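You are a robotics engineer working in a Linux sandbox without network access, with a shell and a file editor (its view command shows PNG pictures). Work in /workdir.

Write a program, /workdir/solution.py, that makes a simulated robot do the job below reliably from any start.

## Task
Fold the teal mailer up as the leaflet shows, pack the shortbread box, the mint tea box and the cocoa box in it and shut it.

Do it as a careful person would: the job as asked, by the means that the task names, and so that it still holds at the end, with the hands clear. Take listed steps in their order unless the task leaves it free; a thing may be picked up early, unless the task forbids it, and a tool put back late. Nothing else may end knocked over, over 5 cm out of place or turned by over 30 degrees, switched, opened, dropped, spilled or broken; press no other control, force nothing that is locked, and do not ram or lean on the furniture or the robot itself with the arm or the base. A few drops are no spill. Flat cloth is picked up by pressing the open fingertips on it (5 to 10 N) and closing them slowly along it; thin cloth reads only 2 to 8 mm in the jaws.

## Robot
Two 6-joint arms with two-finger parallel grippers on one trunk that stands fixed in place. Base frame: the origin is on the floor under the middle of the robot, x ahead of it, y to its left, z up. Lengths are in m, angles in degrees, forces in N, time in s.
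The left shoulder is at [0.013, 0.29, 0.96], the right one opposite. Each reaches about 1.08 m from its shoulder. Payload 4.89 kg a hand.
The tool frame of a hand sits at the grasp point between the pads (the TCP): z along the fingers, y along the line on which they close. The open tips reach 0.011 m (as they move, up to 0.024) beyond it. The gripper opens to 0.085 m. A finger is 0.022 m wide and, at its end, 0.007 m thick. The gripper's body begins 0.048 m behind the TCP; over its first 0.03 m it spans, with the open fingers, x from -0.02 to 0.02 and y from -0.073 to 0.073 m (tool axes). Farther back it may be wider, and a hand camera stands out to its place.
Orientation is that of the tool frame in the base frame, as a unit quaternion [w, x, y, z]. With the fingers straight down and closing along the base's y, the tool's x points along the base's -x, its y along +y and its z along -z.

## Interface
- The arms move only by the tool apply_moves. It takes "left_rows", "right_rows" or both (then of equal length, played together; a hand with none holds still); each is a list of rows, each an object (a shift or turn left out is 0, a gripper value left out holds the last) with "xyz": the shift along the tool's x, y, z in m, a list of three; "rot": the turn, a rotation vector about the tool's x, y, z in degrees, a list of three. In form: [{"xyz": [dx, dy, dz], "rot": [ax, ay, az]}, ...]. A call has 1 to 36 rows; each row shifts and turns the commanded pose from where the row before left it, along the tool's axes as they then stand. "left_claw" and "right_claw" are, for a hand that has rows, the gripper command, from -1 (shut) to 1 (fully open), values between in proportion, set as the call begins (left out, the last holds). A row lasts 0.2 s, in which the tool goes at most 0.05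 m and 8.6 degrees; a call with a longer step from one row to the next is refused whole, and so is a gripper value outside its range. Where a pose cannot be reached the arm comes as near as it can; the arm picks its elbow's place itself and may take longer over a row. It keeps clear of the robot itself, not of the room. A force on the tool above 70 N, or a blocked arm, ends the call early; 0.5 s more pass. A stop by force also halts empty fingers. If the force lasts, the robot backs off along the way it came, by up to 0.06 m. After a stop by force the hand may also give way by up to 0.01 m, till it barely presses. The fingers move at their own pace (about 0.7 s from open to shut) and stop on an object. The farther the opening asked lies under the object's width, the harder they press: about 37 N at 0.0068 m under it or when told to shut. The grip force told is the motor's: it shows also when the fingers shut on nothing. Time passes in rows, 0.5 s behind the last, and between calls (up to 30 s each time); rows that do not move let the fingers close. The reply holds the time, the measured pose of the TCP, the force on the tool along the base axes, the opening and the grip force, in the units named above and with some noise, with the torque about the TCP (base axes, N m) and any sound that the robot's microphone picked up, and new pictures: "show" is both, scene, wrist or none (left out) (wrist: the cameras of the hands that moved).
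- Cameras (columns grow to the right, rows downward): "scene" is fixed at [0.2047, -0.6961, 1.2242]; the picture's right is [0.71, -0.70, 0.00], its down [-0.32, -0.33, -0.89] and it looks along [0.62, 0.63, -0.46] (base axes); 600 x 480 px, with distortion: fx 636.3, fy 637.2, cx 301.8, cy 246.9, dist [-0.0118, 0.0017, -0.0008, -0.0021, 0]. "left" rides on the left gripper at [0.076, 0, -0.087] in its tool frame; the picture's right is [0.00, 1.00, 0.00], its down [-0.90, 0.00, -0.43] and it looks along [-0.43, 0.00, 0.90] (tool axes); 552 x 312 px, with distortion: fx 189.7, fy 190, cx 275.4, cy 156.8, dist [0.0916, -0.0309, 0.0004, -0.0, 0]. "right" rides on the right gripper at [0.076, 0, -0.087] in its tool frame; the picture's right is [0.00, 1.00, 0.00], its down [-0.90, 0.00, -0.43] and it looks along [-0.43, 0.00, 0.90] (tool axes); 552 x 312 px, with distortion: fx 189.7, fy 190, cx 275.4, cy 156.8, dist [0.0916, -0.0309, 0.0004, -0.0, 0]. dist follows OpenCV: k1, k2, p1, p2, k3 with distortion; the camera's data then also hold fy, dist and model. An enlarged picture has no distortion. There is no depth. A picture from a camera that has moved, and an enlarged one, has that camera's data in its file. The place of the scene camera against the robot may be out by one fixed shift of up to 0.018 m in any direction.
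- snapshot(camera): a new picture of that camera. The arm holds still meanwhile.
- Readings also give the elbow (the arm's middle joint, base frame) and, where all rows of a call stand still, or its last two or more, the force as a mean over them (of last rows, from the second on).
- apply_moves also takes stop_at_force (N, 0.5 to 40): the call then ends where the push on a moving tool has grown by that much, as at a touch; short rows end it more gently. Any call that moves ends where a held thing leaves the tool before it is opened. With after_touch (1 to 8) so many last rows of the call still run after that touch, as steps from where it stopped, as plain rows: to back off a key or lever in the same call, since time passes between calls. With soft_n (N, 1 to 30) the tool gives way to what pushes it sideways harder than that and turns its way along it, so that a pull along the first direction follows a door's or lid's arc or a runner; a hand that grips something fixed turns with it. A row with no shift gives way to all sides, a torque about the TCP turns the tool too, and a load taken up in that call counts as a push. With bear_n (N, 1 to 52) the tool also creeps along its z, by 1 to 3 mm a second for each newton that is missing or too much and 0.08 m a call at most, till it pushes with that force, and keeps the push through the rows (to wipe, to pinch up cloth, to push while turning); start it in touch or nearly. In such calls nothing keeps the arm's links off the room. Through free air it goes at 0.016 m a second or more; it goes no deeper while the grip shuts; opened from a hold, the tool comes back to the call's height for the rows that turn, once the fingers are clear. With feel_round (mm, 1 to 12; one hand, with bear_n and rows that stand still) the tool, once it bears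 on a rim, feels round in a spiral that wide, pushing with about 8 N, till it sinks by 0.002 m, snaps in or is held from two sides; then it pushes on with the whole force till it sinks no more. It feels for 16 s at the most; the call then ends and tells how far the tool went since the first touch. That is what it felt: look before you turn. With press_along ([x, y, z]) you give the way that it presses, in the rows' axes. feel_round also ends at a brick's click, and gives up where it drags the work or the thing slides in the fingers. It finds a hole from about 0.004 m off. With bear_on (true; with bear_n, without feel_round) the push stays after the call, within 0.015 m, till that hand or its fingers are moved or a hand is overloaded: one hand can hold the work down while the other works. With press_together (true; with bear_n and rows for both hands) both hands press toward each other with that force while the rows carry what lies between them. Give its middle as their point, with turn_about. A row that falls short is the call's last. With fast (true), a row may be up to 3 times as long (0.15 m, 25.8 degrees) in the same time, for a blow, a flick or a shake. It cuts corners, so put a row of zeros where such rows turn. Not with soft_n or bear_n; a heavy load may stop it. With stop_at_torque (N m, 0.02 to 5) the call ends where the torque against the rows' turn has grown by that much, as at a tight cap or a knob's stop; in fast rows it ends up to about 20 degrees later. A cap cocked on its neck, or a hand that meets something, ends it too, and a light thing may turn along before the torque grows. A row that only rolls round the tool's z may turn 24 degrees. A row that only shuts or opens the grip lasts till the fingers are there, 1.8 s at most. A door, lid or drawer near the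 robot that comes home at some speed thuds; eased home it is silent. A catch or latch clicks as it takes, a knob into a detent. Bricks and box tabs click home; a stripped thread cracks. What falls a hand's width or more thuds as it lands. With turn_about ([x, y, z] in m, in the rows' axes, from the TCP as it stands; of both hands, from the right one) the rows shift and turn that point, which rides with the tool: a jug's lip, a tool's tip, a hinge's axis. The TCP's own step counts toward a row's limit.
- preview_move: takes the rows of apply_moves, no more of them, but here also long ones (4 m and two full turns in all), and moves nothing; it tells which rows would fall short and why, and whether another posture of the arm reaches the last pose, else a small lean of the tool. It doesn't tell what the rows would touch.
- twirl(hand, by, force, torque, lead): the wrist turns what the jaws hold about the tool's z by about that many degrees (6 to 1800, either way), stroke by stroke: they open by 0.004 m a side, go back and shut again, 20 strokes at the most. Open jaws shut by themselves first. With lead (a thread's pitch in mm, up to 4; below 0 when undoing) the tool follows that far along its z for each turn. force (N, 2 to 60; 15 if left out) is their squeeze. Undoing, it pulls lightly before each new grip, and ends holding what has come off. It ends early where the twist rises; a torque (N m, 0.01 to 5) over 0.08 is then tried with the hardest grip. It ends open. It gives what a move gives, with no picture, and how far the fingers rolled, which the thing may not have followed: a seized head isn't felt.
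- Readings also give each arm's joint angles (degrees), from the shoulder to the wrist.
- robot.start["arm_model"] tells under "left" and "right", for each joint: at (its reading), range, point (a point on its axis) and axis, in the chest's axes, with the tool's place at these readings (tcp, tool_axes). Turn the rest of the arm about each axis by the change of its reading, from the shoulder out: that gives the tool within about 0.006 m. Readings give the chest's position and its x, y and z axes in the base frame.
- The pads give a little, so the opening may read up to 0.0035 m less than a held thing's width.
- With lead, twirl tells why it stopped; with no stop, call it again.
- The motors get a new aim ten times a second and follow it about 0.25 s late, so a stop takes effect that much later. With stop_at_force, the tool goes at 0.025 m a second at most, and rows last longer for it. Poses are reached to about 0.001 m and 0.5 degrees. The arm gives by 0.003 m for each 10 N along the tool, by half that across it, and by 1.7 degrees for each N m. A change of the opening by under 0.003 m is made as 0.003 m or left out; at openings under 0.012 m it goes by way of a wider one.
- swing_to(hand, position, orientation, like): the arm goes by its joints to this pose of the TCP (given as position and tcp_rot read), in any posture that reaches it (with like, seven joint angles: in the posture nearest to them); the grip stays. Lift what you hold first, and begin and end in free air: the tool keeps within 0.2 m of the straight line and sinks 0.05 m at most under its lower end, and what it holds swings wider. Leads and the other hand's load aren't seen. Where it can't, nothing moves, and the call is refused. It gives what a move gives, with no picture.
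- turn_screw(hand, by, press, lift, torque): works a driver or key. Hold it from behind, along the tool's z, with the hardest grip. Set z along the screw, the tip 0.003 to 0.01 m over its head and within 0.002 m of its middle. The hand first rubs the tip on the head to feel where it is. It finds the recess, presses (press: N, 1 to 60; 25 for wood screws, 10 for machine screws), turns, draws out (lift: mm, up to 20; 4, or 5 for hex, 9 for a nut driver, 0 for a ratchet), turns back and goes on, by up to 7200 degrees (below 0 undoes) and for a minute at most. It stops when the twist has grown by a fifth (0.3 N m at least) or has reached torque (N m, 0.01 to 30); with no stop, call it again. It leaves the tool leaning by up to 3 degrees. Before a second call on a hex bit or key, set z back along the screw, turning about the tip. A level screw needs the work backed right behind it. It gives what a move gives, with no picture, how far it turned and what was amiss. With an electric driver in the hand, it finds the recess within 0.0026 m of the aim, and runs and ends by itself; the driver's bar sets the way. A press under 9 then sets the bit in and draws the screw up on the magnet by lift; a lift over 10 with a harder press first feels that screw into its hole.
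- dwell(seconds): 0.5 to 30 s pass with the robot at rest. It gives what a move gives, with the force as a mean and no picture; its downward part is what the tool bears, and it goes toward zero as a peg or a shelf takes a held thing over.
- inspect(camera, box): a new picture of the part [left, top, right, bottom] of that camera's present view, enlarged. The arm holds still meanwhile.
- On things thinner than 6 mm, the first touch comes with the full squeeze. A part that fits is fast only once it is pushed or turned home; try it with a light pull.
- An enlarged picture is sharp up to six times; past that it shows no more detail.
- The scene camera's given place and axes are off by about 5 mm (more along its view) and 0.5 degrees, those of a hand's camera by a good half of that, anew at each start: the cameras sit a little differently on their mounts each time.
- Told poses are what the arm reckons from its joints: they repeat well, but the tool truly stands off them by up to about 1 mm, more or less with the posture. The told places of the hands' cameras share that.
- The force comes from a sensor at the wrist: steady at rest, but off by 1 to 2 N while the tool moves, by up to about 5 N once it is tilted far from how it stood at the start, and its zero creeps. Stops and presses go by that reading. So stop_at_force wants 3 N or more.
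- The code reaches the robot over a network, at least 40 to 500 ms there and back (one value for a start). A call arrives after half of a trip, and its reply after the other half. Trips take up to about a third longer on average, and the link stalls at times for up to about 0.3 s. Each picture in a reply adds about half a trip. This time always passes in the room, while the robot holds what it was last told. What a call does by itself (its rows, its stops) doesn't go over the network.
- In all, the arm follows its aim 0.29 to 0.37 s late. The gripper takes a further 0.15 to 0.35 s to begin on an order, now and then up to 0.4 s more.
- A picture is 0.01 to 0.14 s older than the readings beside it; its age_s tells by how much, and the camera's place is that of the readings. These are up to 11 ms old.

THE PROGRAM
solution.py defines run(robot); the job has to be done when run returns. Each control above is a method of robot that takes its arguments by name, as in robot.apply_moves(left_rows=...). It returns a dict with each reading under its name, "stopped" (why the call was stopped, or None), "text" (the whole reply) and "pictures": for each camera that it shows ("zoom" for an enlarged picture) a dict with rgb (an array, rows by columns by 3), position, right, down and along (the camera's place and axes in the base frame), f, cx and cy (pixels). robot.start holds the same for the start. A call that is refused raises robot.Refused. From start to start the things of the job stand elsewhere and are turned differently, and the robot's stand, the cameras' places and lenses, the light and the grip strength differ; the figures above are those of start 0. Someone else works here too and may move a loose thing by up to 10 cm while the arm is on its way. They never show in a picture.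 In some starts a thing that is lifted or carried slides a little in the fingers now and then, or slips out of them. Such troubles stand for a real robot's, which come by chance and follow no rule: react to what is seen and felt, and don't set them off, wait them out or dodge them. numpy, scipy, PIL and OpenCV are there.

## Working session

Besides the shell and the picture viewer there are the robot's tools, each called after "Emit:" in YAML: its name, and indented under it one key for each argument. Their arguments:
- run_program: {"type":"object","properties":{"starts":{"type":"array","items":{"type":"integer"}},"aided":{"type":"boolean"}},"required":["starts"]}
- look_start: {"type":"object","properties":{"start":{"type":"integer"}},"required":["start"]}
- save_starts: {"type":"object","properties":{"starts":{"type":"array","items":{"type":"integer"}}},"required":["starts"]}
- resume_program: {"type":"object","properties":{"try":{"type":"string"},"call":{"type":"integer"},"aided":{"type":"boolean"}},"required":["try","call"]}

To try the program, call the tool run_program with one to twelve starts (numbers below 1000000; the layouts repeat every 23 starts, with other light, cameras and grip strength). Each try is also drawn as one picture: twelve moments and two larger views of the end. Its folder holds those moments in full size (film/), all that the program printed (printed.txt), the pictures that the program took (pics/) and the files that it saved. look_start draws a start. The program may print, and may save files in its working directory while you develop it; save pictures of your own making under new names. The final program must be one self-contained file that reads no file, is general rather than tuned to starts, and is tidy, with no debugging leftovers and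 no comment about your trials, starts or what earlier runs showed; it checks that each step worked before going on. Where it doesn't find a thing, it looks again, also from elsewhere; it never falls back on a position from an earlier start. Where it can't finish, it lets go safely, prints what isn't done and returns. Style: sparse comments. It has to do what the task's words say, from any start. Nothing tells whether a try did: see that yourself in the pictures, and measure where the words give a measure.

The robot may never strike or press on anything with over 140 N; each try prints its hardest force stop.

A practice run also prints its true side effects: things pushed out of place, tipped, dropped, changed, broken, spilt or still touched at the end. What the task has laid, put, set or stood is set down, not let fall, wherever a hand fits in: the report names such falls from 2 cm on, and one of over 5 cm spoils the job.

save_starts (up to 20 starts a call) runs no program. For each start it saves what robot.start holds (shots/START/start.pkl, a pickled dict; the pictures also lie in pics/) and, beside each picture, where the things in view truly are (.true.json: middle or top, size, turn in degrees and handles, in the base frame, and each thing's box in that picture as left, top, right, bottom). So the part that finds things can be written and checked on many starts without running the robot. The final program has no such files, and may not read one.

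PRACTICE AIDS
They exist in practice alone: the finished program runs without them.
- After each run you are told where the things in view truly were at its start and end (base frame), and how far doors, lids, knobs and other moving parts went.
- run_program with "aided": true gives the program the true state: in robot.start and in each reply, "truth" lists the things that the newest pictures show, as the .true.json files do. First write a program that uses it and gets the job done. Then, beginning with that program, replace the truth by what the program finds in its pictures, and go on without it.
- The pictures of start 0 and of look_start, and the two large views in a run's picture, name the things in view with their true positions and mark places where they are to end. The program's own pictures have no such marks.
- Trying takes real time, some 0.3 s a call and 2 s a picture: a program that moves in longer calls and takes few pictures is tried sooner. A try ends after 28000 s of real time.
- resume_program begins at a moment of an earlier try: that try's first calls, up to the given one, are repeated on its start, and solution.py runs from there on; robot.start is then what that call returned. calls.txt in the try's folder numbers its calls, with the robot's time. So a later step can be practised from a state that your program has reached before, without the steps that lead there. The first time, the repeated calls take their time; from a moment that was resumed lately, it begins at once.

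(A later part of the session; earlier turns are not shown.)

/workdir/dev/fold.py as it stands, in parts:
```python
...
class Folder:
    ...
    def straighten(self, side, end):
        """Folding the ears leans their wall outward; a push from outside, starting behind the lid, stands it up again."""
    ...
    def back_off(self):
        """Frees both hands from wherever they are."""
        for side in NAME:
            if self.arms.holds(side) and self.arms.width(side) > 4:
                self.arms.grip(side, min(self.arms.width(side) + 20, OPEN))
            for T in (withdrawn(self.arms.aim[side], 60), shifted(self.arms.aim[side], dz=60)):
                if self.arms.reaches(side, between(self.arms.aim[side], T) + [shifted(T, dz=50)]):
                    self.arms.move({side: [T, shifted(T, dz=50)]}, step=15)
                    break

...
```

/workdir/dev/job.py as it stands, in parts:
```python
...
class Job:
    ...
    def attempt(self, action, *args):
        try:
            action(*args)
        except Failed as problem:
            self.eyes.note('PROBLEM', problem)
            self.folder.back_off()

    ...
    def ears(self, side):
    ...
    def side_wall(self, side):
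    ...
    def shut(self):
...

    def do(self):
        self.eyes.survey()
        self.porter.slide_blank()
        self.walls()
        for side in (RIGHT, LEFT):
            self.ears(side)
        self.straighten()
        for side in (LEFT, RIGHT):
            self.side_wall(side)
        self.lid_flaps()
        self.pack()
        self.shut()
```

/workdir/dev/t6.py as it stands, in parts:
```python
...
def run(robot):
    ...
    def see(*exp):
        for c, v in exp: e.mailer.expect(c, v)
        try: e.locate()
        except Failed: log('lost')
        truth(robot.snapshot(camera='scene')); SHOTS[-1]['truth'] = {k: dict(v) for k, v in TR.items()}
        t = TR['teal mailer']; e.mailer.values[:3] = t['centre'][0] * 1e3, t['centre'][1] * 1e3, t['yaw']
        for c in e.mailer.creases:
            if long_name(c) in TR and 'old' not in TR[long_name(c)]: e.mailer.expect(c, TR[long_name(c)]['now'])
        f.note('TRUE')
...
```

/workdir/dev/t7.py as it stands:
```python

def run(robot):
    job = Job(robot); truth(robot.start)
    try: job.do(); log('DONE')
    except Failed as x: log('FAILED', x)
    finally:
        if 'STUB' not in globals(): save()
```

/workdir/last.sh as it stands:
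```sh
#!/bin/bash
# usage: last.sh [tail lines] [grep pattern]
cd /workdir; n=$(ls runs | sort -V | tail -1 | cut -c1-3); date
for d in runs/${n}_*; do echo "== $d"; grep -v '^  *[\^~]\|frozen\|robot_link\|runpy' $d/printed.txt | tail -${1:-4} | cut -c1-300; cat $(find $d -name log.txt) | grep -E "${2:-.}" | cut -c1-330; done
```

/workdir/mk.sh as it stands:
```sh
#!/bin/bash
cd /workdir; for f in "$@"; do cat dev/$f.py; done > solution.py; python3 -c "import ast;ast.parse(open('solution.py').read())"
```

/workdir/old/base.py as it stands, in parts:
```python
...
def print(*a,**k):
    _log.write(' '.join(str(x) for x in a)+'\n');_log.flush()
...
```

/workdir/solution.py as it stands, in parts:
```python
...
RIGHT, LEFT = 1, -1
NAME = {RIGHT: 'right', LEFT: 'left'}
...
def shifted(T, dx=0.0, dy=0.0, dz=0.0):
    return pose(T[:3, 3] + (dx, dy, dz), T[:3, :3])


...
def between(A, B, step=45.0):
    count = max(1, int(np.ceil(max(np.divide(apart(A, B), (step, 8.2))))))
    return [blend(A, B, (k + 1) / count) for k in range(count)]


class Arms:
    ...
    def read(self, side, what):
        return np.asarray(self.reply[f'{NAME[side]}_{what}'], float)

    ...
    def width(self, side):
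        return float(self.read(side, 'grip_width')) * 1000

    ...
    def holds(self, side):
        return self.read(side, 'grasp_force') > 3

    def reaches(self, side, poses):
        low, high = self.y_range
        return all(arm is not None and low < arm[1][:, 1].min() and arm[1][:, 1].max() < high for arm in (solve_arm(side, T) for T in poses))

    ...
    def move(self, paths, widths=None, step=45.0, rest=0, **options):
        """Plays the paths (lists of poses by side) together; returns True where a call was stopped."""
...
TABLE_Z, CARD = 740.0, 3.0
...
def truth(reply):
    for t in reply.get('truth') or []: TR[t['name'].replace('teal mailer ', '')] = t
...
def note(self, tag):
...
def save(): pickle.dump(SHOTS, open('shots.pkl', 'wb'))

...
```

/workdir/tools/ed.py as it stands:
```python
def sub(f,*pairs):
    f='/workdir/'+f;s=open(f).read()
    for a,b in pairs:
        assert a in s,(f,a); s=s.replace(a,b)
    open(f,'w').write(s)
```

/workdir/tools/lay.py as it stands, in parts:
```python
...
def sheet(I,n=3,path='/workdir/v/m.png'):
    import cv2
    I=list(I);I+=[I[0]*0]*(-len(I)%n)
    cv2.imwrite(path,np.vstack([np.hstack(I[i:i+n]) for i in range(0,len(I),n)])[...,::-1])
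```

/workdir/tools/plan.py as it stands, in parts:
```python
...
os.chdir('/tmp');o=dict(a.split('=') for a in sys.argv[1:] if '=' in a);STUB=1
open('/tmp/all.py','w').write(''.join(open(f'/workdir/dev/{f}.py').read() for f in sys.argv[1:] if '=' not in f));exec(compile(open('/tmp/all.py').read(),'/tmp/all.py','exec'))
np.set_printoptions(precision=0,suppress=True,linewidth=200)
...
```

Emit:
resume_program:
  try: "041_start13"
  call: 349
  aided: true

```text
start 13: the program ran to its end; ended at 943 s after 19 calls; force stops 0; side effects: none; picture: runs/044_start13/film.png
truly, at the start (base frame, m): teal mailer middle [0.84, -0.057, 0.741], turned 89.0 degrees; shortbread box middle [0.925, -0.351, 0.755], turned 73.0 degrees; teal mailer inside top [0.836, -0.057, 0.743], turned 89.0 degrees; mint tea box middle [1.001, 0.193, 0.758], turned -64.0 degrees; cocoa box middle [0.665, -0.282, 0.757], turned -165.0 degrees; teal mailer right lid wing middle [0.665, 0.05, 0.741], turned to 0.0 degrees (shut 90.0, open 0.0); teal mailer right back ear middle [0.755, 0.06, 0.741], turned to 0.0 degrees (shut 90.0, open 0.0); teal mailer tuck flap middle [0.581, -0.053, 0.741], turned to -0.0 degrees (shut 90.0, open 0.0); teal mailer lid middle [0.665, -0.054, 0.741], turned to -0.0 degrees (shut 90.0, open 0.0); teal mailer back wall middle [0.751, -0.056, 0.741], turned to -0.0 degrees (shut 90.0, open 0.0); teal mailer right wall top middle [0.843, 0.099, 0.741], turned to 0.0 degrees (shut 90.0, open 0.0); teal mailer left lid wing middle [0.662, -0.158, 0.741], turned to 0.0 degrees (shut 90.0, open 0.0); teal mailer right inner wall middle [0.844, 0.131, 0.741], turned to 0.0 degrees (shut 90.0, open 0.0); teal mailer right outer wall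 middle [0.842, 0.066, 0.741], turned to -0.0 degrees (shut 90.0, open 0.0); teal mailer left back ear middle [0.751, -0.172, 0.741], turned to 0.0 degrees (shut 90.0, open 0.0); teal mailer right front ear middle [0.929, 0.057, 0.741], turned to -0.0 degrees (shut 90.0, open 0.0)
truly, at the end (base frame, m): teal mailer middle [0.659, -0.045, 0.741], turned -89.0 degrees; teal mailer left wall top middle [0.657, 0.045, 0.8], turned to 94.3 degrees (shut 90.0, open 0.0); teal mailer right wall top middle [0.661, -0.135, 0.8], turned to 94.6 degrees (shut 90.0, open 0.0); teal mailer left outer wall middle [0.657, 0.048, 0.771], turned to 89.6 degrees (shut 90.0, open 0.0); teal mailer right outer wall middle [0.661, -0.139, 0.771], turned to 89.6 degrees (shut 90.0, open 0.0); teal mailer left inner wall middle [0.657, 0.041, 0.771], turned to 85.0 degrees (shut 90.0, open 0.0); teal mailer right lid wing middle [0.661, -0.125, 0.777], turned to 96.1 degrees (shut 90.0, open 0.0); teal mailer lid middle [0.66, -0.045, 0.799], turned to 90.4 degrees (shut 90.0, open 0.0); teal mailer tuck flap middle [0.603, -0.046, 0.772], turned to 89.2 degrees (shut 90.0, open 0.0); teal mailer front wall middle [0.6, -0.046, 0.771], turned to 89.3 degrees (shut 90.0, open 0.0); teal mailer back wall middle [0.718, -0.044, 0.771], turned to 91.0 degrees (shut 90.0, open 0.0)
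truly, parts that move: teal mailer right lid wing turns from 90 (shut) to 0 (open) degrees: 0 at the start, 0 to 164.2 on the way, 96.1 at the end; teal mailer right back ear turns from 90 (shut) to 0 (open) degrees: 0 at the start, -62.8 to 170.4 on the way, 89.5 at the end; teal mailer tuck flap turns from 90 (shut) to 0 (open) degrees: -0 at the start, -1.3 to 111.6 on the way, 89.2 at the end; teal mailer lid turns from 90 (shut) to 0 (open) degrees: -0 at the start, -34.8 to 90.4 on the way, 90.4 at the end; teal mailer back wall turns from 90 (shut) to 0 (open) degrees: -0 at the start, -0.6 to 156.3 on the way, 91 at the end; teal mailer right wall top turns from 90 (shut) to 0 (open) degrees: 0 at the start, 0 to 114.8 on the way, 94.6 at the end; teal mailer left lid wing turns from 90 (shut) to 0 (open) degrees: 0 at the start, 0 to 161.9 on the way, 95.5 at the end; teal mailer right inner wall turns from 90 (shut) to 0 (open) degrees: 0 at the start, 0 to 101.6 on the way, 85.2 at the end
```

```bash
cd /workdir && ./last.sh 2 . | cut -c1-200; cat tools/lay.py; ls runs/044_start13/pics
```

```text
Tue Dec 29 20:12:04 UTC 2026
== runs/044_start13
 905.1 locate      [661.7, -45.9, -88.8] err [2.7, -0.9, 0.2] bw=91 l=92/81 fw=88/89 rbe=90 rfe=90/90 lbe=90 lfe=90/90 row=89/90 low=90/90 rwt=89/95 lwt=90/94 riw=90 liw=90 tf=91/97 rlw=95/96 llw=95/9
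 910.1 locate      [660.8, -45.8, -88.6] err [1.8, -0.8, 0.4] l=82/81 tf=91/97 0.67
7.419663588633085
 922.5 . pressed     L [-1. -0. -0.] 85 R [0. 1. 2.] 0
 927.2 . pressed     L [-1.  0. -0.] 85 R [1. 1. 2.] 0
 934.4 locate      [661.4, -46.1, -88.9] err [2.4, -1.1, 0.1] l=91/90 rwt=87/95 riw=90/85 liw=90/85 tf=91/89 0.91
 938.3 locate      [661.0, -46.5, -88.4] err [2.0, -1.5, 0.6] rwt=83/95 lwt=85/94 0.79
0.3482397435495983
DONE
import json,glob,numpy as np,pickle
def truths(s):
    T={}
    for f in glob.glob(f'/workdir/shots/{s}/pics/*.true.json'):
        d=json.load(open(f))
        for t in (d if isinstance(d,list) else d.get('things',d)): T[t['name']]=t
    return T
def start(s): return pickle.load(open(f'/workdir/shots/{s}/start.pkl','rb'))
def shots(run): return pickle.load(open(f'/workdir/runs/{run}/shots.pkl','rb'))
def sheet(I,n=3,path='/workdir/v/m.png'):
    import cv2
    I=list(I);I+=[I[0]*0]*(-len(I)%n)
    cv2.imwrite(path,np.vstack([np.hstack(I[i:i+n]) for i in range(0,len(I),n)])[...,::-1])
401_scene.json
401_scene.png
403_right.json
403_right.png
404_left.json
404_left.png
406_right.json
406_right.png
407_left.json
407_left.png
414_right.json
414_right.png
415_left.json
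415_left.png
417_right.json
417_right.png
418_left.json
418_left.png
```

```bash
cd /workdir && python3 - <<'EOF'
import sys;sys.path[:0]=['tools'];import lay,cv2,numpy as np
I=[cv2.imread(f'runs/044_start13/pics/{n}.png')[...,::-1] for n in('406_right','407_left','417_right','418_left')]
lay.sheet(I,2)
EOF
```

```text
(no output)
```

View /workdir/v/m.png

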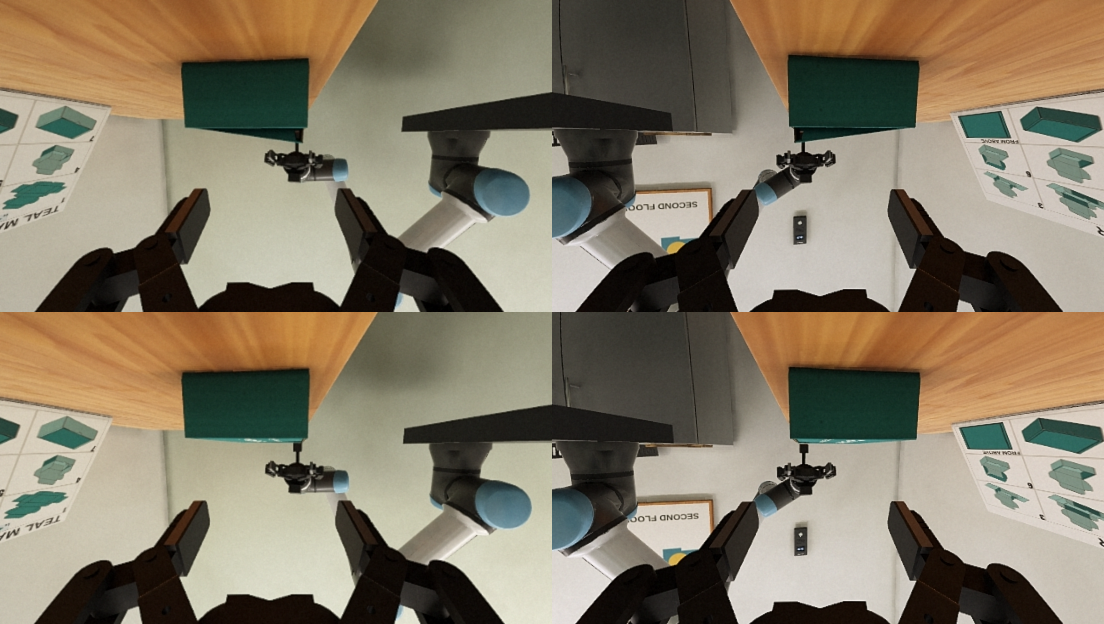

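```bash
cd /workdir && cat > /tmp/e.py <<'EOF'
exec(open('tools/ed.py').read())
s=open('dev/job.py').read();a=s.index("    def do(self):")
open('dev/job.py','w').write(s[:a]+'''    def steps(self):
        return [('find the mailer and the boxes', self.eyes.survey),
                ("bring the flat mailer to the table's edge", self.porter.slide_blank),
                ('raise the back and front walls', self.walls),
                ('fold the ears in', lambda: [self.ears(side) for side in (RIGHT, LEFT)] + [self.straighten()]),
                ('roll the side walls over', lambda: [self.side_wall(side) for side in (LEFT, RIGHT)]),
                ('fold the flaps of the lid', self.lid_flaps),
                ('pack the three boxes', self.pack),
                ('shut the lid', self.shut)]


def run(robot):
    job = Job(robot)
    steps = job.steps()
    try:
        while steps:
            steps[0][1]()
            del steps[0]
        print('The mailer is folded, packed and shut.')
    except (Failed, robot.Refused) as problem:
        print(f'Stopped: {problem}. Not done:', '; '.join(what for what, _ in steps))
        job.folder.back_off()
''')
sub('dev/fold.py',
('''        """Frees both hands from wherever they are."""
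        for side in NAME:
            if self.arms.holds(side) and self.arms.width(side) > 4:
''','''        """Frees both hands from wherever they are, setting down any box first."""
        for side in NAME:
            if self.arms.holds(side) and self.arms.width(side) > 4:
                low = shifted(self.arms.aim[side], dz=TABLE_Z + 15 - self.arms.aim[side][2, 3])
                if self.arms.width(side) > 35 and self.arms.reaches(side, between(self.arms.aim[side], low)):
                    self.arms.move({side: [low]}, step=4, stop_at_force=5)
'''))
open('dev/t7.py','w').write('''
_run = run
def run(robot):
    truth(robot.start)
    try: _run(robot)
    finally:
        if 'STUB' not in globals(): save()
''')
EOF
python3 /tmp/e.py
cat > final.py <<'EOF'
"""builds the clean solution.py from dev/"""
import re,ast
s=''.join(open(f'/workdir/dev/{f}.py').read() for f in 'core shape see eyes port fold shut job'.split())
s=s.replace("except Failed as problem:\n            self.eyes.note('PROBLEM', problem)","except Failed:")
s=''.join(l for l in s.splitlines(True) if not re.match(r'\s*(self\.(eyes\.)?note\(|box\.quality =|slippage\.match =)',l))
s=re.sub(r'\n{4,}','\n\n\n',s); s=re.sub(r'\n{3,}(    (# -|def ))',r'\n\n\1',s)
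s=re.sub(r'\n{2,}(# -{10,} [a-z ]+)\n{2,}',r'\n\n\n\1\n\n',s)
ast.parse(s); assert 'note' not in s; open('/workdir/solution.py','w').write(s); print(len(s.splitlines()),'lines')
EOF
python3 final.py; python3 -m pyflakes solution.py 2>&1 | head; python3 tools/plan.py core shape see eyes port fold shut job dbg t7 'starts=[0]'; ./mk.sh core shape see eyes port fold shut job dbg t7
```

```text
1337 lines
python3.13: No module named pyflakes
The mailer is folded, packed and shut.
0 c m cage26/25 s m c gap 55 y 500 robot 694 t 1.4
```

Emit:
run_program:
  starts: [1,2,3,5,6,7,10,17]
  aided: true

```text
start 1: the program ran to its end; ended at 871 s after 381 calls; force stops 0; side effects: none; picture: runs/045_start1/film.png
truly, at the start (base frame, m): teal mailer middle [0.755, -0.148, 0.741], turned -29.0 degrees; shortbread box middle [0.874, -0.361, 0.755], turned 68.0 degrees; teal mailer inside top [0.757, -0.144, 0.743], turned -29.0 degrees; mint tea box middle [0.69, 0.2, 0.758], turned 140.0 degrees; cocoa box middle [1.007, -0.381, 0.757], turned 23.0 degrees; teal mailer left inner wall middle [0.591, -0.055, 0.741], turned to 0.0 degrees (shut 90.0, open 0.0); teal mailer left wall top middle [0.62, -0.071, 0.741], turned to 0.0 degrees (shut 90.0, open 0.0); teal mailer left back ear middle [0.697, -0.015, 0.741], turned to 0.0 degrees (shut 90.0, open 0.0); teal mailer front wall middle [0.712, -0.225, 0.741], turned to 0.0 degrees (shut 90.0, open 0.0); teal mailer left outer wall middle [0.648, -0.087, 0.741], turned to -0.0 degrees (shut 90.0, open 0.0); teal mailer left lid wing middle [0.752, 0.057, 0.741], turned to 0.0 degrees (shut 90.0, open 0.0); teal mailer right front ear middle [0.813, -0.281, 0.741], turned to -0.0 degrees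 (shut 90.0, open 0.0); teal mailer left front ear middle [0.611, -0.167, 0.741], turned to -0.0 degrees (shut 90.0, open 0.0); teal mailer back wall middle [0.799, -0.071, 0.741], turned to -0.0 degrees (shut 90.0, open 0.0); teal mailer lid middle [0.842, 0.005, 0.741], turned to -0.0 degrees (shut 90.0, open 0.0); teal mailer right outer wall middle [0.862, -0.208, 0.741], turned to -0.0 degrees (shut 90.0, open 0.0)
truly, at the end (base frame, m): teal mailer middle [0.654, -0.043, 0.741], turned -91.0 degrees; teal mailer left wall top middle [0.656, 0.047, 0.8], turned to 93.6 degrees (shut 90.0, open 0.0); teal mailer right wall top middle [0.653, -0.134, 0.8], turned to 94.6 degrees (shut 90.0, open 0.0); teal mailer left outer wall middle [0.656, 0.05, 0.771], turned to 89.6 degrees (shut 90.0, open 0.0); teal mailer right outer wall middle [0.653, -0.137, 0.771], turned to 89.6 degrees (shut 90.0, open 0.0); teal mailer left lid wing middle [0.656, 0.036, 0.777], turned to 96.4 degrees (shut 90.0, open 0.0); teal mailer left inner wall middle [0.656, 0.043, 0.771], turned to 85.9 degrees (shut 90.0, open 0.0); teal mailer right lid wing middle [0.653, -0.123, 0.777], turned to 95.6 degrees (shut 90.0, open 0.0); teal mailer right inner wall middle [0.653, -0.13, 0.771], turned to 85.3 degrees (shut 90.0, open 0.0); teal mailer lid middle [0.655, -0.043, 0.799], turned to 90.3 degrees (shut 90.0, open 0.0); teal mailer tuck flap middle [0.598, -0.042, 0.771], turned to 89.3 degrees (shut 90.0, open 0.0); teal mailer front wall middle [0.595, -0.042, 0.771], turned to 89.2 degrees (shut 90.0, open 0.0); teal mailer back wall middle [0.713, -0.044, 0.771], turned to 91.2 degrees (shut 90.0, open 0.0)
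truly, parts that move: teal mailer left inner wall turns from 90 (shut) to 0 (open) degrees: 0 at the start, 0 to 101.3 on the way, 85.9 at the end; teal mailer left wall top turns from 90 (shut) to 0 (open) degrees: 0 at the start, 0 to 114.7 on the way, 93.6 at the end; teal mailer left back ear turns from 90 (shut) to 0 (open) degrees: 0 at the start, -68.6 to 166.3 on the way, 89.5 at the end; teal mailer front wall turns from 90 (shut) to 0 (open) degrees: 0 at the start, -0.9 to 160.1 on the way, 89.2 at the end; teal mailer left outer wall turns from 90 (shut) to 0 (open) degrees: -0 at the start, -0 to 90.5 on the way, 89.6 at the end; teal mailer left lid wing turns from 90 (shut) to 0 (open) degrees: 0 at the start, 0 to 163.5 on the way, 96.4 at the end; teal mailer right front ear turns from 90 (shut) to 0 (open) degrees: -0 at the start, -73 to 168.1 on the way, 89.5 at the end; teal mailer left front ear turns from 90 (shut) to 0 (open) degrees: -0 at the start, -75.2 to 166.7 on the way, 89.7 at the end
The mailer is folded, packed and shut.

start 2: the program ran to its end; ended at 904 s after 347 calls; force stops 0; side effects: none; picture: runs/045_start2/film.png
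truly, at the start (base frame, m): teal mailer middle [0.763, -0.119, 0.741], turned -63.0 degrees; shortbread box middle [0.813, -0.49, 0.755], turned -58.0 degrees; teal mailer inside top [0.766, -0.117, 0.743], turned -63.0 degrees; mint tea box middle [0.931, 0.173, 0.758], turned 128.0 degrees; cocoa box middle [0.816, -0.381, 0.757], turned 5.0 degrees; teal mailer left inner wall middle [0.676, 0.048, 0.741], turned to 0.0 degrees (shut 90.0, open 0.0); teal mailer left wall top middle [0.691, 0.02, 0.741], turned to 0.0 degrees (shut 90.0, open 0.0); teal mailer left outer wall middle [0.706, -0.01, 0.741], turned to -0.0 degrees (shut 90.0, open 0.0); teal mailer left front ear middle [0.632, -0.056, 0.741], turned to -0.0 degrees (shut 90.0, open 0.0); teal mailer left back ear middle [0.787, 0.024, 0.741], turned to 0.0 degrees (shut 90.0, open 0.0); teal mailer front wall middle [0.684, -0.159, 0.741], turned to 0.0 degrees (shut 90.0, open 0.0); teal mailer left lid wing middle [0.872, 0.054, 0.741], turned to 0.0 degrees (shut 90.0, open 0.0); teal mailer back wall middle [0.842, -0.078, 0.741], turned to -0.0 degrees (shut 90.0, open 0.0); teal mailer right front ear middle [0.739, -0.262, 0.741], turned to -0.0 degrees (shut 90.0, open 0.0); teal mailer lid middle [0.919, -0.038, 0.741], turned to -0.0 degrees (shut 90.0, open 0.0); teal mailer right outer wall middle [0.819, -0.228, 0.741], turned to -0.0 degrees (shut 90.0, open 0.0)
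truly, at the end (base frame, m): teal mailer middle [0.649, -0.042, 0.741], turned -89.0 degrees; teal mailer right wall top middle [0.651, -0.133, 0.8], turned to 94.3 degrees (shut 90.0, open 0.0); teal mailer left wall top middle [0.647, 0.048, 0.8], turned to 93.4 degrees (shut 90.0, open 0.0); teal mailer right outer wall middle [0.651, -0.136, 0.771], turned to 89.6 degrees (shut 90.0, open 0.0); teal mailer left outer wall middle [0.647, 0.051, 0.771], turned to 89.6 degrees (shut 90.0, open 0.0); teal mailer right inner wall middle [0.651, -0.129, 0.771], turned to 85.8 degrees (shut 90.0, open 0.0); teal mailer right lid wing middle [0.651, -0.122, 0.776], turned to 95.2 degrees (shut 90.0, open 0.0); teal mailer left inner wall middle [0.648, 0.044, 0.771], turned to 86.1 degrees (shut 90.0, open 0.0); teal mailer lid middle [0.65, -0.042, 0.798], turned to 91.1 degrees (shut 90.0, open 0.0); teal mailer front wall middle [0.59, -0.044, 0.771], turned to 89.2 degrees (shut 90.0, open 0.0); teal mailer tuck flap middle [0.593, -0.044, 0.77], turned to 88.5 degrees (shut 90.0, open 0.0); teal mailer back wall middle [0.708, -0.041, 0.771], turned to 91.2 degrees (shut 90.0, open 0.0)
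truly, parts that move: teal mailer left inner wall turns from 90 (shut) to 0 (open) degrees: 0 at the start, 0 to 109.7 on the way, 86.1 at the end; teal mailer left wall top turns from 90 (shut) to 0 (open) degrees: 0 at the start, 0 to 111.9 on the way, 93.4 at the end; teal mailer left outer wall turns from 90 (shut) to 0 (open) degrees: -0 at the start, -0.1 to 90.6 on the way, 89.6 at the end; teal mailer left front ear turns from 90 (shut) to 0 (open) degrees: -0 at the start, -74.7 to 169.6 on the way, 89.8 at the end; teal mailer left back ear turns from 90 (shut) to 0 (open) degrees: 0 at the start, -70 to 163.8 on the way, 90.2 at the end; teal mailer front wall turns from 90 (shut) to 0 (open) degrees: 0 at the start, -0.9 to 159.9 on the way, 89.2 at the end; teal mailer left lid wing turns from 90 (shut) to 0 (open) degrees: 0 at the start, 0 to 162.4 on the way, 95.8 at the end; teal mailer back wall turns from 90 (shut) to 0 (open) degrees: -0 at the start, -0.6 to 158.5 on the way, 91.2 at the end
The mailer is folded, packed and shut.

start 3: the program ran to its end; ended at 857 s after 363 calls; force stops 0; side effects: none; picture: runs/045_start3/film.png
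truly, at the start (base frame, m): teal mailer middle [0.763, -0.088, 0.741], turned -95.0 degrees; shortbread box middle [0.899, -0.443, 0.755], turned -106.0 degrees; teal mailer inside top [0.767, -0.088, 0.743], turned -95.0 degrees; mint tea box middle [0.939, 0.235, 0.758], turned 176.0 degrees; cocoa box middle [1.045, -0.369, 0.757], turned 88.0 degrees; teal mailer right inner wall middle [0.748, -0.275, 0.741], turned to 0.0 degrees (shut 90.0, open 0.0); teal mailer right wall top middle [0.75, -0.243, 0.741], turned to 0.0 degrees (shut 90.0, open 0.0); teal mailer right front ear middle [0.667, -0.196, 0.741], turned to -0.0 degrees (shut 90.0, open 0.0); teal mailer right outer wall middle [0.753, -0.21, 0.741], turned to -0.0 degrees (shut 90.0, open 0.0); teal mailer right back ear middle [0.841, -0.21, 0.741], turned to 0.0 degrees (shut 90.0, open 0.0); teal mailer left front ear middle [0.686, 0.035, 0.741], turned to -0.0 degrees (shut 90.0, open 0.0); teal mailer left inner wall middle [0.779, 0.1, 0.741], turned to 0.0 degrees (shut 90.0, open 0.0); teal mailer left wall top middle [0.776, 0.068, 0.741], turned to 0.0 degrees (shut 90.0, open 0.0); teal mailer left outer wall middle [0.773, 0.035, 0.741], turned to -0.0 degrees (shut 90.0, open 0.0); teal mailer front wall middle [0.675, -0.08, 0.741], turned to 0.0 degrees (shut 90.0, open 0.0); teal mailer right lid wing middle [0.931, -0.206, 0.741], turned to 0.0 degrees (shut 90.0, open 0.0)
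truly, at the end (base frame, m): teal mailer middle [0.702, -0.039, 0.741], turned -91.0 degrees; teal mailer right wall top middle [0.701, -0.129, 0.8], turned to 93.7 degrees (shut 90.0, open 0.0); teal mailer left wall top middle [0.703, 0.051, 0.8], turned to 94.1 degrees (shut 90.0, open 0.0); teal mailer right outer wall middle [0.701, -0.133, 0.771], turned to 89.6 degrees (shut 90.0, open 0.0); teal mailer left outer wall middle [0.703, 0.054, 0.771], turned to 89.6 degrees (shut 90.0, open 0.0); teal mailer right inner wall middle [0.701, -0.126, 0.771], turned to 86.3 degrees (shut 90.0, open 0.0); teal mailer right lid wing middle [0.701, -0.119, 0.777], turned to 95.2 degrees (shut 90.0, open 0.0); teal mailer left inner wall middle [0.703, 0.048, 0.771], turned to 85.7 degrees (shut 90.0, open 0.0); teal mailer lid middle [0.702, -0.039, 0.799], turned to 90.7 degrees (shut 90.0, open 0.0); teal mailer front wall middle [0.642, -0.038, 0.771], turned to 89.2 degrees (shut 90.0, open 0.0); teal mailer tuck flap middle [0.645, -0.038, 0.771], turned to 88.9 degrees (shut 90.0, open 0.0); teal mailer back wall middle [0.76, -0.04, 0.771], turned to 91.2 degrees (shut 90.0, open 0.0)
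truly, parts that move: teal mailer right inner wall turns from 90 (shut) to 0 (open) degrees: 0 at the start, 0 to 109.5 on the way, 86.3 at the end; teal mailer right wall top turns from 90 (shut) to 0 (open) degrees: 0 at the start, 0 to 113.8 on the way, 93.7 at the end; teal mailer right front ear turns from 90 (shut) to 0 (open) degrees: -0 at the start, -72.5 to 166.5 on the way, 89.5 at the end; teal mailer right outer wall turns from 90 (shut) to 0 (open) degrees: -0 at the start, -0 to 90.5 on the way, 89.6 at the end; teal mailer right back ear turns from 90 (shut) to 0 (open) degrees: 0 at the start, -68.3 to 168.1 on the way, 89.5 at the end; teal mailer left front ear turns from 90 (shut) to 0 (open) degrees: -0 at the start, -73.8 to 169.4 on the way, 89.5 at the end; teal mailer left inner wall turns from 90 (shut) to 0 (open) degrees: 0 at the start, 0 to 109.5 on the way, 85.7 at the end; teal mailer left wall top turns from 90 (shut) to 0 (open) degrees: 0 at the start, 0 to 115.6 on the way, 94.1 at the end
The mailer is folded, packed and shut.

start 5: the program ran to its end; ended at 924 s after 383 calls; force stops 0; side effects: none; picture: runs/045_start5/film.png
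truly, at the start (base frame, m): teal mailer middle [0.777, -0.161, 0.741], turned -2.0 degrees; shortbread box middle [0.935, -0.372, 0.755], turned -171.0 degrees; teal mailer inside top [0.777, -0.157, 0.743], turned -2.0 degrees; mint tea box middle [0.88, 0.201, 0.758], turned 144.0 degrees; cocoa box middle [0.797, -0.382, 0.757], turned -166.0 degrees; teal mailer left lid wing middle [0.679, 0.019, 0.741], turned to 0.0 degrees (shut 90.0, open 0.0); teal mailer left front ear middle [0.659, -0.245, 0.741], turned to -0.0 degrees (shut 90.0, open 0.0); teal mailer left back ear middle [0.664, -0.07, 0.741], turned to 0.0 degrees (shut 90.0, open 0.0); teal mailer tuck flap middle [0.785, 0.097, 0.741], turned to -0.0 degrees (shut 90.0, open 0.0); teal mailer lid middle [0.783, 0.014, 0.741], turned to -0.0 degrees (shut 90.0, open 0.0); teal mailer left inner wall middle [0.589, -0.155, 0.741], turned to -0.0 degrees (shut 90.0, open 0.0); teal mailer left wall top middle [0.621, -0.156, 0.741], turned to -0.0 degrees (shut 90.0, open 0.0); teal mailer left outer wall middle [0.654, -0.157, 0.741], turned to -0.0 degrees (shut 90.0, open 0.0)
truly, at the end (base frame, m): teal mailer middle [0.658, -0.044, 0.741], turned -89.0 degrees; teal mailer left wall top middle [0.657, 0.046, 0.8], turned to 93.3 degrees (shut 90.0, open 0.0); teal mailer right wall top middle [0.659, -0.134, 0.8], turned to 93.8 degrees (shut 90.0, open 0.0); teal mailer left outer wall middle [0.657, 0.05, 0.771], turned to 89.5 degrees (shut 90.0, open 0.0); teal mailer right outer wall middle [0.659, -0.137, 0.771], turned to 89.6 degrees (shut 90.0, open 0.0); teal mailer right lid wing middle [0.659, -0.124, 0.778], turned to 94.0 degrees (shut 90.0, open 0.0); teal mailer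 left inner wall middle [0.657, 0.042, 0.771], turned to 86.1 degrees (shut 90.0, open 0.0); teal mailer lid middle [0.659, -0.044, 0.799], turned to 90.3 degrees (shut 90.0, open 0.0); teal mailer tuck flap middle [0.602, -0.045, 0.772], turned to 89.3 degrees (shut 90.0, open 0.0); teal mailer front wall middle [0.599, -0.045, 0.771], turned to 89.4 degrees (shut 90.0, open 0.0)
truly, parts that move: teal mailer left lid wing turns from 90 (shut) to 0 (open) degrees: 0 at the start, 0 to 162.1 on the way, 95.4 at the end; teal mailer left front ear turns from 90 (shut) to 0 (open) degrees: -0 at the start, -74.4 to 168.1 on the way, 89.5 at the end; teal mailer left back ear turns from 90 (shut) to 0 (open) degrees: 0 at the start, -66.9 to 167.2 on the way, 89.5 at the end; teal mailer tuck flap turns from 90 (shut) to 0 (open) degrees: -0 at the start, -1.3 to 110.4 on the way, 89.3 at the end; teal mailer lid turns from 90 (shut) to 0 (open) degrees: -0 at the start, -36.1 to 90.3 on the way, 90.3 at the end; teal mailer left inner wall turns from 90 (shut) to 0 (open) degrees: -0 at the start, -0 to 108.7 on the way, 86.1 at the end; teal mailer left wall top turns from 90 (shut) to 0 (open) degrees: -0 at the start, -0 to 112.7 on the way, 93.3 at the end; teal mailer left outer wall turns from 90 (shut) to 0 (open) degrees: -0 at the start, -0 to 90.5 on the way, 89.5 at the end
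The mailer is folded, packed and shut.

start 6: the program ran to its end; ended at 858 s after 378 calls; force stops 0; side effects: none; picture: runs/045_start6/film.png
truly, at the start (base frame, m): teal mailer middle [0.728, -0.143, 0.741], turned -71.0 degrees; shortbread box middle [0.92, -0.362, 0.755], turned 163.0 degrees; teal mailer inside top [0.732, -0.142, 0.743], turned -71.0 degrees; mint tea box middle [0.911, 0.204, 0.758], turned -107.0 degrees; cocoa box middle [0.755, -0.406, 0.757], turned -32.0 degrees; teal mailer right front ear middle [0.684, -0.282, 0.741], turned to -0.0 degrees (shut 90.0, open 0.0); teal mailer front wall middle [0.645, -0.172, 0.741], turned to 0.0 degrees (shut 90.0, open 0.0); teal mailer left inner wall middle [0.666, 0.034, 0.741], turned to 0.0 degrees (shut 90.0, open 0.0); teal mailer left wall top middle [0.677, 0.004, 0.741], turned to 0.0 degrees (shut 90.0, open 0.0); teal mailer right wall top middle [0.779, -0.291, 0.741], turned to 0.0 degrees (shut 90.0, open 0.0); teal mailer left front ear middle [0.608, -0.062, 0.741], turned to -0.0 degrees (shut 90.0, open 0.0); teal mailer right outer wall middle [0.769, -0.26, 0.741], turned to -0.0 degrees (shut 90.0, open 0.0); teal mailer right inner wall middle [0.79, -0.321, 0.741], turned to 0.0 degrees (shut 90.0, open 0.0); teal mailer left outer wall middle [0.688, -0.027, 0.741], turned to -0.0 degrees (shut 90.0, open 0.0); teal mailer left back ear middle [0.772, -0.005, 0.741], turned to 0.0 degrees (shut 90.0, open 0.0); teal mailer right back ear middle [0.849, -0.224, 0.741], turned to 0.0 degrees (shut 90.0, open 0.0)
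truly, at the end (base frame, m): teal mailer middle [0.651, -0.04, 0.741], turned -90.0 degrees; teal mailer left wall top middle [0.65, 0.05, 0.8], turned to 93.1 degrees (shut 90.0, open 0.0); teal mailer right wall top middle [0.652, -0.13, 0.8], turned to 94.0 degrees (shut 90.0, open 0.0); teal mailer left outer wall middle [0.65, 0.053, 0.771], turned to 89.5 degrees (shut 90.0, open 0.0); teal mailer right outer wall middle [0.652, -0.134, 0.771], turned to 89.6 degrees (shut 90.0, open 0.0); teal mailer left lid wing middle [0.65, 0.04, 0.777], turned to 94.9 degrees (shut 90.0, open 0.0); teal mailer right lid wing middle [0.651, -0.12, 0.777], turned to 95.0 degrees (shut 90.0, open 0.0); teal mailer left inner wall middle [0.65, 0.046, 0.771], turned to 86.2 degrees (shut 90.0, open 0.0); teal mailer right inner wall middle [0.652, -0.127, 0.771], turned to 85.3 degrees (shut 90.0, open 0.0); teal mailer lid middle [0.651, -0.04, 0.799], turned to 90.4 degrees (shut 90.0, open 0.0); teal mailer front wall middle [0.591, -0.041, 0.771], turned to 89.2 degrees (shut 90.0, open 0.0); teal mailer tuck flap middle [0.594, -0.041, 0.771], turned to 89.2 degrees (shut 90.0, open 0.0); teal mailer back wall middle [0.709, -0.04, 0.771], turned to 91.2 degrees (shut 90.0, open 0.0)
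truly, parts that move: teal mailer right front ear turns from 90 (shut) to 0 (open) degrees: -0 at the start, -72.8 to 168.9 on the way, 89.5 at the end; teal mailer front wall turns from 90 (shut) to 0 (open) degrees: 0 at the start, -1.1 to 159.6 on the way, 89.2 at the end; teal mailer left inner wall turns from 90 (shut) to 0 (open) degrees: 0 at the start, 0 to 100.2 on the way, 86.2 at the end; teal mailer left wall top turns from 90 (shut) to 0 (open) degrees: 0 at the start, 0 to 112 on the way, 93.1 at the end; teal mailer right wall top turns from 90 (shut) to 0 (open) degrees: 0 at the start, 0 to 114.1 on the way, 94 at the end; teal mailer left front ear turns from 90 (shut) to 0 (open) degrees: -0 at the start, -73.7 to 167.7 on the way, 89.5 at the end; teal mailer right outer wall turns from 90 (shut) to 0 (open) degrees: -0 at the start, -0 to 90.5 on the way, 89.6 at the end; teal mailer right inner wall turns from 90 (shut) to 0 (open) degrees: 0 at the start, 0 to 98 on the way, 85.3 at the end
The mailer is folded, packed and shut.

start 7: the program ran to its end; ended at 911 s after 355 calls; force stops 0; side effects: none; picture: runs/045_start7/film.png
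truly, at the start (base frame, m): teal mailer middle [0.7, -0.032, 0.741], turned -81.0 degrees; shortbread box middle [0.877, -0.239, 0.755], turned 35.0 degrees; teal mailer inside top [0.704, -0.031, 0.743], turned -81.0 degrees; mint tea box middle [0.773, 0.308, 0.758], turned 13.0 degrees; cocoa box middle [0.953, -0.346, 0.757], turned -113.0 degrees; teal mailer left front ear middle [0.596, 0.07, 0.741], turned to -0.0 degrees (shut 90.0, open 0.0); teal mailer left inner wall middle [0.672, 0.154, 0.741], turned to 0.0 degrees (shut 90.0, open 0.0); teal mailer left wall top middle [0.677, 0.122, 0.741], turned to 0.0 degrees (shut 90.0, open 0.0); teal mailer right inner wall middle [0.728, -0.218, 0.741], turned to 0.0 degrees (shut 90.0, open 0.0); teal mailer left outer wall middle [0.681, 0.09, 0.741], turned to -0.0 degrees (shut 90.0, open 0.0); teal mailer right wall top middle [0.723, -0.186, 0.741], turned to 0.0 degrees (shut 90.0, open 0.0); teal mailer right front ear middle [0.631, -0.16, 0.741], turned to -0.0 degrees (shut 90.0, open 0.0); teal mailer right outer wall middle [0.718, -0.153, 0.741], turned to -0.0 degrees (shut 90.0, open 0.0); teal mailer front wall middle [0.613, -0.045, 0.741], turned to 0.0 degrees (shut 90.0, open 0.0); teal mailer left back ear middle [0.769, 0.096, 0.741], turned to 0.0 degrees (shut 90.0, open 0.0); teal mailer right back ear middle [0.803, -0.133, 0.741], turned to 0.0 degrees (shut 90.0, open 0.0)
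truly, at the end (base frame, m): teal mailer middle [0.652, -0.041, 0.741], turned -89.0 degrees; teal mailer left wall top middle [0.651, 0.049, 0.8], turned to 94.7 degrees (shut 90.0, open 0.0); teal mailer right wall top middle [0.653, -0.131, 0.8], turned to 94.0 degrees (shut 90.0, open 0.0); teal mailer left outer wall middle [0.651, 0.053, 0.771], turned to 89.6 degrees (shut 90.0, open 0.0); teal mailer right outer wall middle [0.653, -0.134, 0.771], turned to 89.6 degrees (shut 90.0, open 0.0); teal mailer left inner wall middle [0.651, 0.046, 0.771], turned to 84.6 degrees (shut 90.0, open 0.0); teal mailer right inner wall middle [0.653, -0.128, 0.771], turned to 86.0 degrees (shut 90.0, open 0.0); teal mailer right lid wing middle [0.653, -0.121, 0.776], turned to 95.3 degrees (shut 90.0, open 0.0); teal mailer lid middle [0.652, -0.041, 0.798], turned to 91.1 degrees (shut 90.0, open 0.0); teal mailer front wall middle [0.593, -0.042, 0.771], turned to 89.2 degrees (shut 90.0, open 0.0); teal mailer tuck flap middle [0.596, -0.042, 0.77], turned to 88.5 degrees (shut 90.0, open 0.0); teal mailer back wall middle [0.71, -0.04, 0.771], turned to 91.2 degrees (shut 90.0, open 0.0)
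truly, parts that move: teal mailer left front ear turns from 90 (shut) to 0 (open) degrees: -0 at the start, -73.8 to 170 on the way, 89.5 at the end; teal mailer left inner wall turns from 90 (shut) to 0 (open) degrees: 0 at the start, 0 to 99.4 on the way, 84.6 at the end; teal mailer left wall top turns from 90 (shut) to 0 (open) degrees: 0 at the start, 0 to 113.2 on the way, 94.7 at the end; teal mailer right inner wall turns from 90 (shut) to 0 (open) degrees: 0 at the start, 0 to 111.2 on the way, 86 at the end; teal mailer left outer wall turns from 90 (shut) to 0 (open) degrees: -0 at the start, -0 to 90.5 on the way, 89.6 at the end; teal mailer right wall top turns from 90 (shut) to 0 (open) degrees: 0 at the start, 0 to 113.1 on the way, 94 at the end; teal mailer right front ear turns from 90 (shut) to 0 (open) degrees: -0 at the start, -73.8 to 169.6 on the way, 89.5 at the end; teal mailer right outer wall turns from 90 (shut) to 0 (open) degrees: -0 at the start, -0.1 to 90.5 on the way, 89.6 at the end
The mailer is folded, packed and shut.

start 10: the program ran to its end; ended at 877 s after 342 calls; force stops 0; side effects: none; picture: runs/045_start10/film.png
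truly, at the start (base frame, m): teal mailer middle [0.749, -0.034, 0.741], turned -104.0 degrees; shortbread box middle [0.964, -0.442, 0.755], turned -15.0 degrees; teal mailer inside top [0.753, -0.035, 0.743], turned -104.0 degrees; mint tea box middle [0.855, 0.222, 0.758], turned 72.0 degrees; cocoa box middle [0.816, -0.327, 0.757], turned 82.0 degrees; teal mailer left front ear middle [0.692, 0.099, 0.741], turned to -0.0 degrees (shut 90.0, open 0.0); teal mailer right inner wall middle [0.703, -0.217, 0.741], turned to 0.0 degrees (shut 90.0, open 0.0); teal mailer front wall middle [0.663, -0.013, 0.741], turned to 0.0 degrees (shut 90.0, open 0.0); teal mailer right wall top middle [0.711, -0.186, 0.741], turned to 0.0 degrees (shut 90.0, open 0.0); teal mailer right front ear middle [0.636, -0.126, 0.741], turned to -0.0 degrees (shut 90.0, open 0.0); teal mailer right outer wall middle [0.719, -0.154, 0.741], turned to -0.0 degrees (shut 90.0, open 0.0); teal mailer left outer wall middle [0.779, 0.085, 0.741], turned to -0.0 degrees (shut 90.0, open 0.0); teal mailer left wall top middle [0.787, 0.117, 0.741], turned to 0.0 degrees (shut 90.0, open 0.0); teal mailer left inner wall middle [0.795, 0.148, 0.741], turned to 0.0 degrees (shut 90.0, open 0.0); teal mailer right back ear middle [0.806, -0.168, 0.741], turned to 0.0 degrees (shut 90.0, open 0.0)
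truly, at the end (base frame, m): teal mailer middle [0.654, -0.036, 0.741], turned -89.0 degrees; teal mailer right wall top middle [0.656, -0.126, 0.8], turned to 94.1 degrees (shut 90.0, open 0.0); teal mailer left wall top middle [0.652, 0.055, 0.8], turned to 93.7 degrees (shut 90.0, open 0.0); teal mailer right outer wall middle [0.656, -0.129, 0.771], turned to 89.6 degrees (shut 90.0, open 0.0); teal mailer left outer wall middle [0.652, 0.058, 0.771], turned to 89.6 degrees (shut 90.0, open 0.0); teal mailer right inner wall middle [0.656, -0.122, 0.771], turned to 85.8 degrees (shut 90.0, open 0.0); teal mailer right lid wing middle [0.656, -0.116, 0.777], turned to 95.4 degrees (shut 90.0, open 0.0); teal mailer left inner wall middle [0.652, 0.051, 0.771], turned to 86.2 degrees (shut 90.0, open 0.0); teal mailer left lid wing middle [0.652, 0.044, 0.777], turned to 97.4 degrees (shut 90.0, open 0.0); teal mailer lid middle [0.655, -0.036, 0.798], turned to 90.8 degrees (shut 90.0, open 0.0); teal mailer front wall middle [0.595, -0.037, 0.771], turned to 89.2 degrees (shut 90.0, open 0.0); teal mailer tuck flap middle [0.598, -0.037, 0.77], turned to 88.8 degrees (shut 90.0, open 0.0); teal mailer back wall middle [0.713, -0.034, 0.771], turned to 91.2 degrees (shut 90.0, open 0.0)
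truly, parts that move: teal mailer left front ear turns from 90 (shut) to 0 (open) degrees: -0 at the start, -74.5 to 169.9 on the way, 89.5 at the end; teal mailer right inner wall turns from 90 (shut) to 0 (open) degrees: 0 at the start, 0 to 108.1 on the way, 85.8 at the end; teal mailer front wall turns from 90 (shut) to 0 (open) degrees: 0 at the start, -1 to 159.9 on the way, 89.2 at the end; teal mailer right wall top turns from 90 (shut) to 0 (open) degrees: 0 at the start, 0 to 114.9 on the way, 94.1 at the end; teal mailer right front ear turns from 90 (shut) to 0 (open) degrees: -0 at the start, -73.6 to 170.5 on the way, 89.5 at the end; teal mailer right outer wall turns from 90 (shut) to 0 (open) degrees: -0 at the start, -0 to 90.4 on the way, 89.6 at the end; teal mailer left outer wall turns from 90 (shut) to 0 (open) degrees: -0 at the start, -0 to 90.5 on the way, 89.6 at the end; teal mailer left wall top turns from 90 (shut) to 0 (open) degrees: 0 at the start, 0 to 112.9 on the way, 93.7 at the end
The mailer is folded, packed and shut.

start 17: the program ran to its end; ended at 865 s after 372 calls; force stops 0; side effects: none; picture: runs/045_start17/film.png
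truly, at the start (base frame, m): teal mailer middle [0.8, -0.004, 0.741], turned 146.0 degrees; shortbread box middle [0.927, -0.258, 0.755], turned 99.0 degrees; teal mailer inside top [0.798, -0.007, 0.743], turned 146.0 degrees; mint tea box middle [0.896, 0.199, 0.758], turned 1.0 degrees; cocoa box middle [0.798, -0.326, 0.757], turned -37.0 degrees; teal mailer tuck flap middle [0.657, -0.22, 0.741], turned to -0.0 degrees (shut 90.0, open 0.0); teal mailer lid middle [0.703, -0.15, 0.741], turned to -0.0 degrees (shut 90.0, open 0.0); teal mailer right lid wing middle [0.616, -0.094, 0.741], turned to 0.0 degrees (shut 90.0, open 0.0); teal mailer left lid wing middle [0.789, -0.208, 0.741], turned to 0.0 degrees (shut 90.0, open 0.0); teal mailer right inner wall middle [0.643, 0.1, 0.741], turned to 0.0 degrees (shut 90.0, open 0.0); teal mailer right wall top middle [0.67, 0.082, 0.741], turned to 0.0 degrees (shut 90.0, open 0.0); teal mailer right outer wall middle [0.697, 0.064, 0.741], turned to -0.0 degrees (shut 90.0, open 0.0); teal mailer right front ear middle [0.751, 0.133, 0.741], turned to -0.0 degrees (shut 90.0, open 0.0); teal mailer back wall middle [0.751, -0.078, 0.741], turned to -0.0 degrees (shut 90.0, open 0.0); teal mailer right back ear middle [0.655, -0.012, 0.741], turned to 0.0 degrees (shut 90.0, open 0.0); teal mailer left back ear middle [0.848, -0.141, 0.741], turned to 0.0 degrees (shut 90.0, open 0.0)
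truly, at the end (base frame, m): teal mailer middle [0.652, -0.039, 0.741], turned -89.0 degrees; teal mailer left wall top middle [0.65, 0.051, 0.8], turned to 93.9 degrees (shut 90.0, open 0.0); teal mailer right wall top middle [0.654, -0.129, 0.8], turned to 94.6 degrees (shut 90.0, open 0.0); teal mailer left outer wall middle [0.65, 0.055, 0.771], turned to 89.6 degrees (shut 90.0, open 0.0); teal mailer right outer wall middle [0.654, -0.132, 0.771], turned to 89.6 degrees (shut 90.0, open 0.0); teal mailer left inner wall middle [0.65, 0.047, 0.771], turned to 85.4 degrees (shut 90.0, open 0.0); teal mailer right inner wall middle [0.654, -0.125, 0.771], turned to 84.7 degrees (shut 90.0, open 0.0); teal mailer right lid wing middle [0.653, -0.119, 0.777], turned to 95.5 degrees (shut 90.0, open 0.0); teal mailer lid middle [0.652, -0.039, 0.798], turned to 91.0 degrees (shut 90.0, open 0.0); teal mailer front wall middle [0.592, -0.04, 0.771], turned to 89.2 degrees (shut 90.0, open 0.0); teal mailer tuck flap middle [0.595, -0.04, 0.77], turned to 88.6 degrees (shut 90.0, open 0.0); teal mailer back wall middle [0.71, -0.038, 0.771], turned to 91.2 degrees (shut 90.0, open 0.0)
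truly, parts that move: teal mailer tuck flap turns from 90 (shut) to 0 (open) degrees: -0 at the start, -1.1 to 110.4 on the way, 88.6 at the end; teal mailer lid turns from 90 (shut) to 0 (open) degrees: -0 at the start, -35.9 to 91 on the way, 91 at the end; teal mailer right lid wing turns from 90 (shut) to 0 (open) degrees: 0 at the start, 0 to 162.8 on the way, 95.5 at the end; teal mailer left lid wing turns from 90 (shut) to 0 (open) degrees: 0 at the start, 0 to 164.5 on the way, 96.8 at the end; teal mailer right inner wall turns from 90 (shut) to 0 (open) degrees: 0 at the start, 0 to 99.5 on the way, 84.7 at the end; teal mailer right wall top turns from 90 (shut) to 0 (open) degrees: 0 at the start, 0 to 115.3 on the way, 94.6 at the end; teal mailer right outer wall turns from 90 (shut) to 0 (open) degrees: -0 at the start, -0 to 90.5 on the way, 89.6 at the end; teal mailer right front ear turns from 90 (shut) to 0 (open) degrees: -0 at the start, -74 to 169.6 on the way, 89.5 at the end
The mailer is folded, packed and shut.
```

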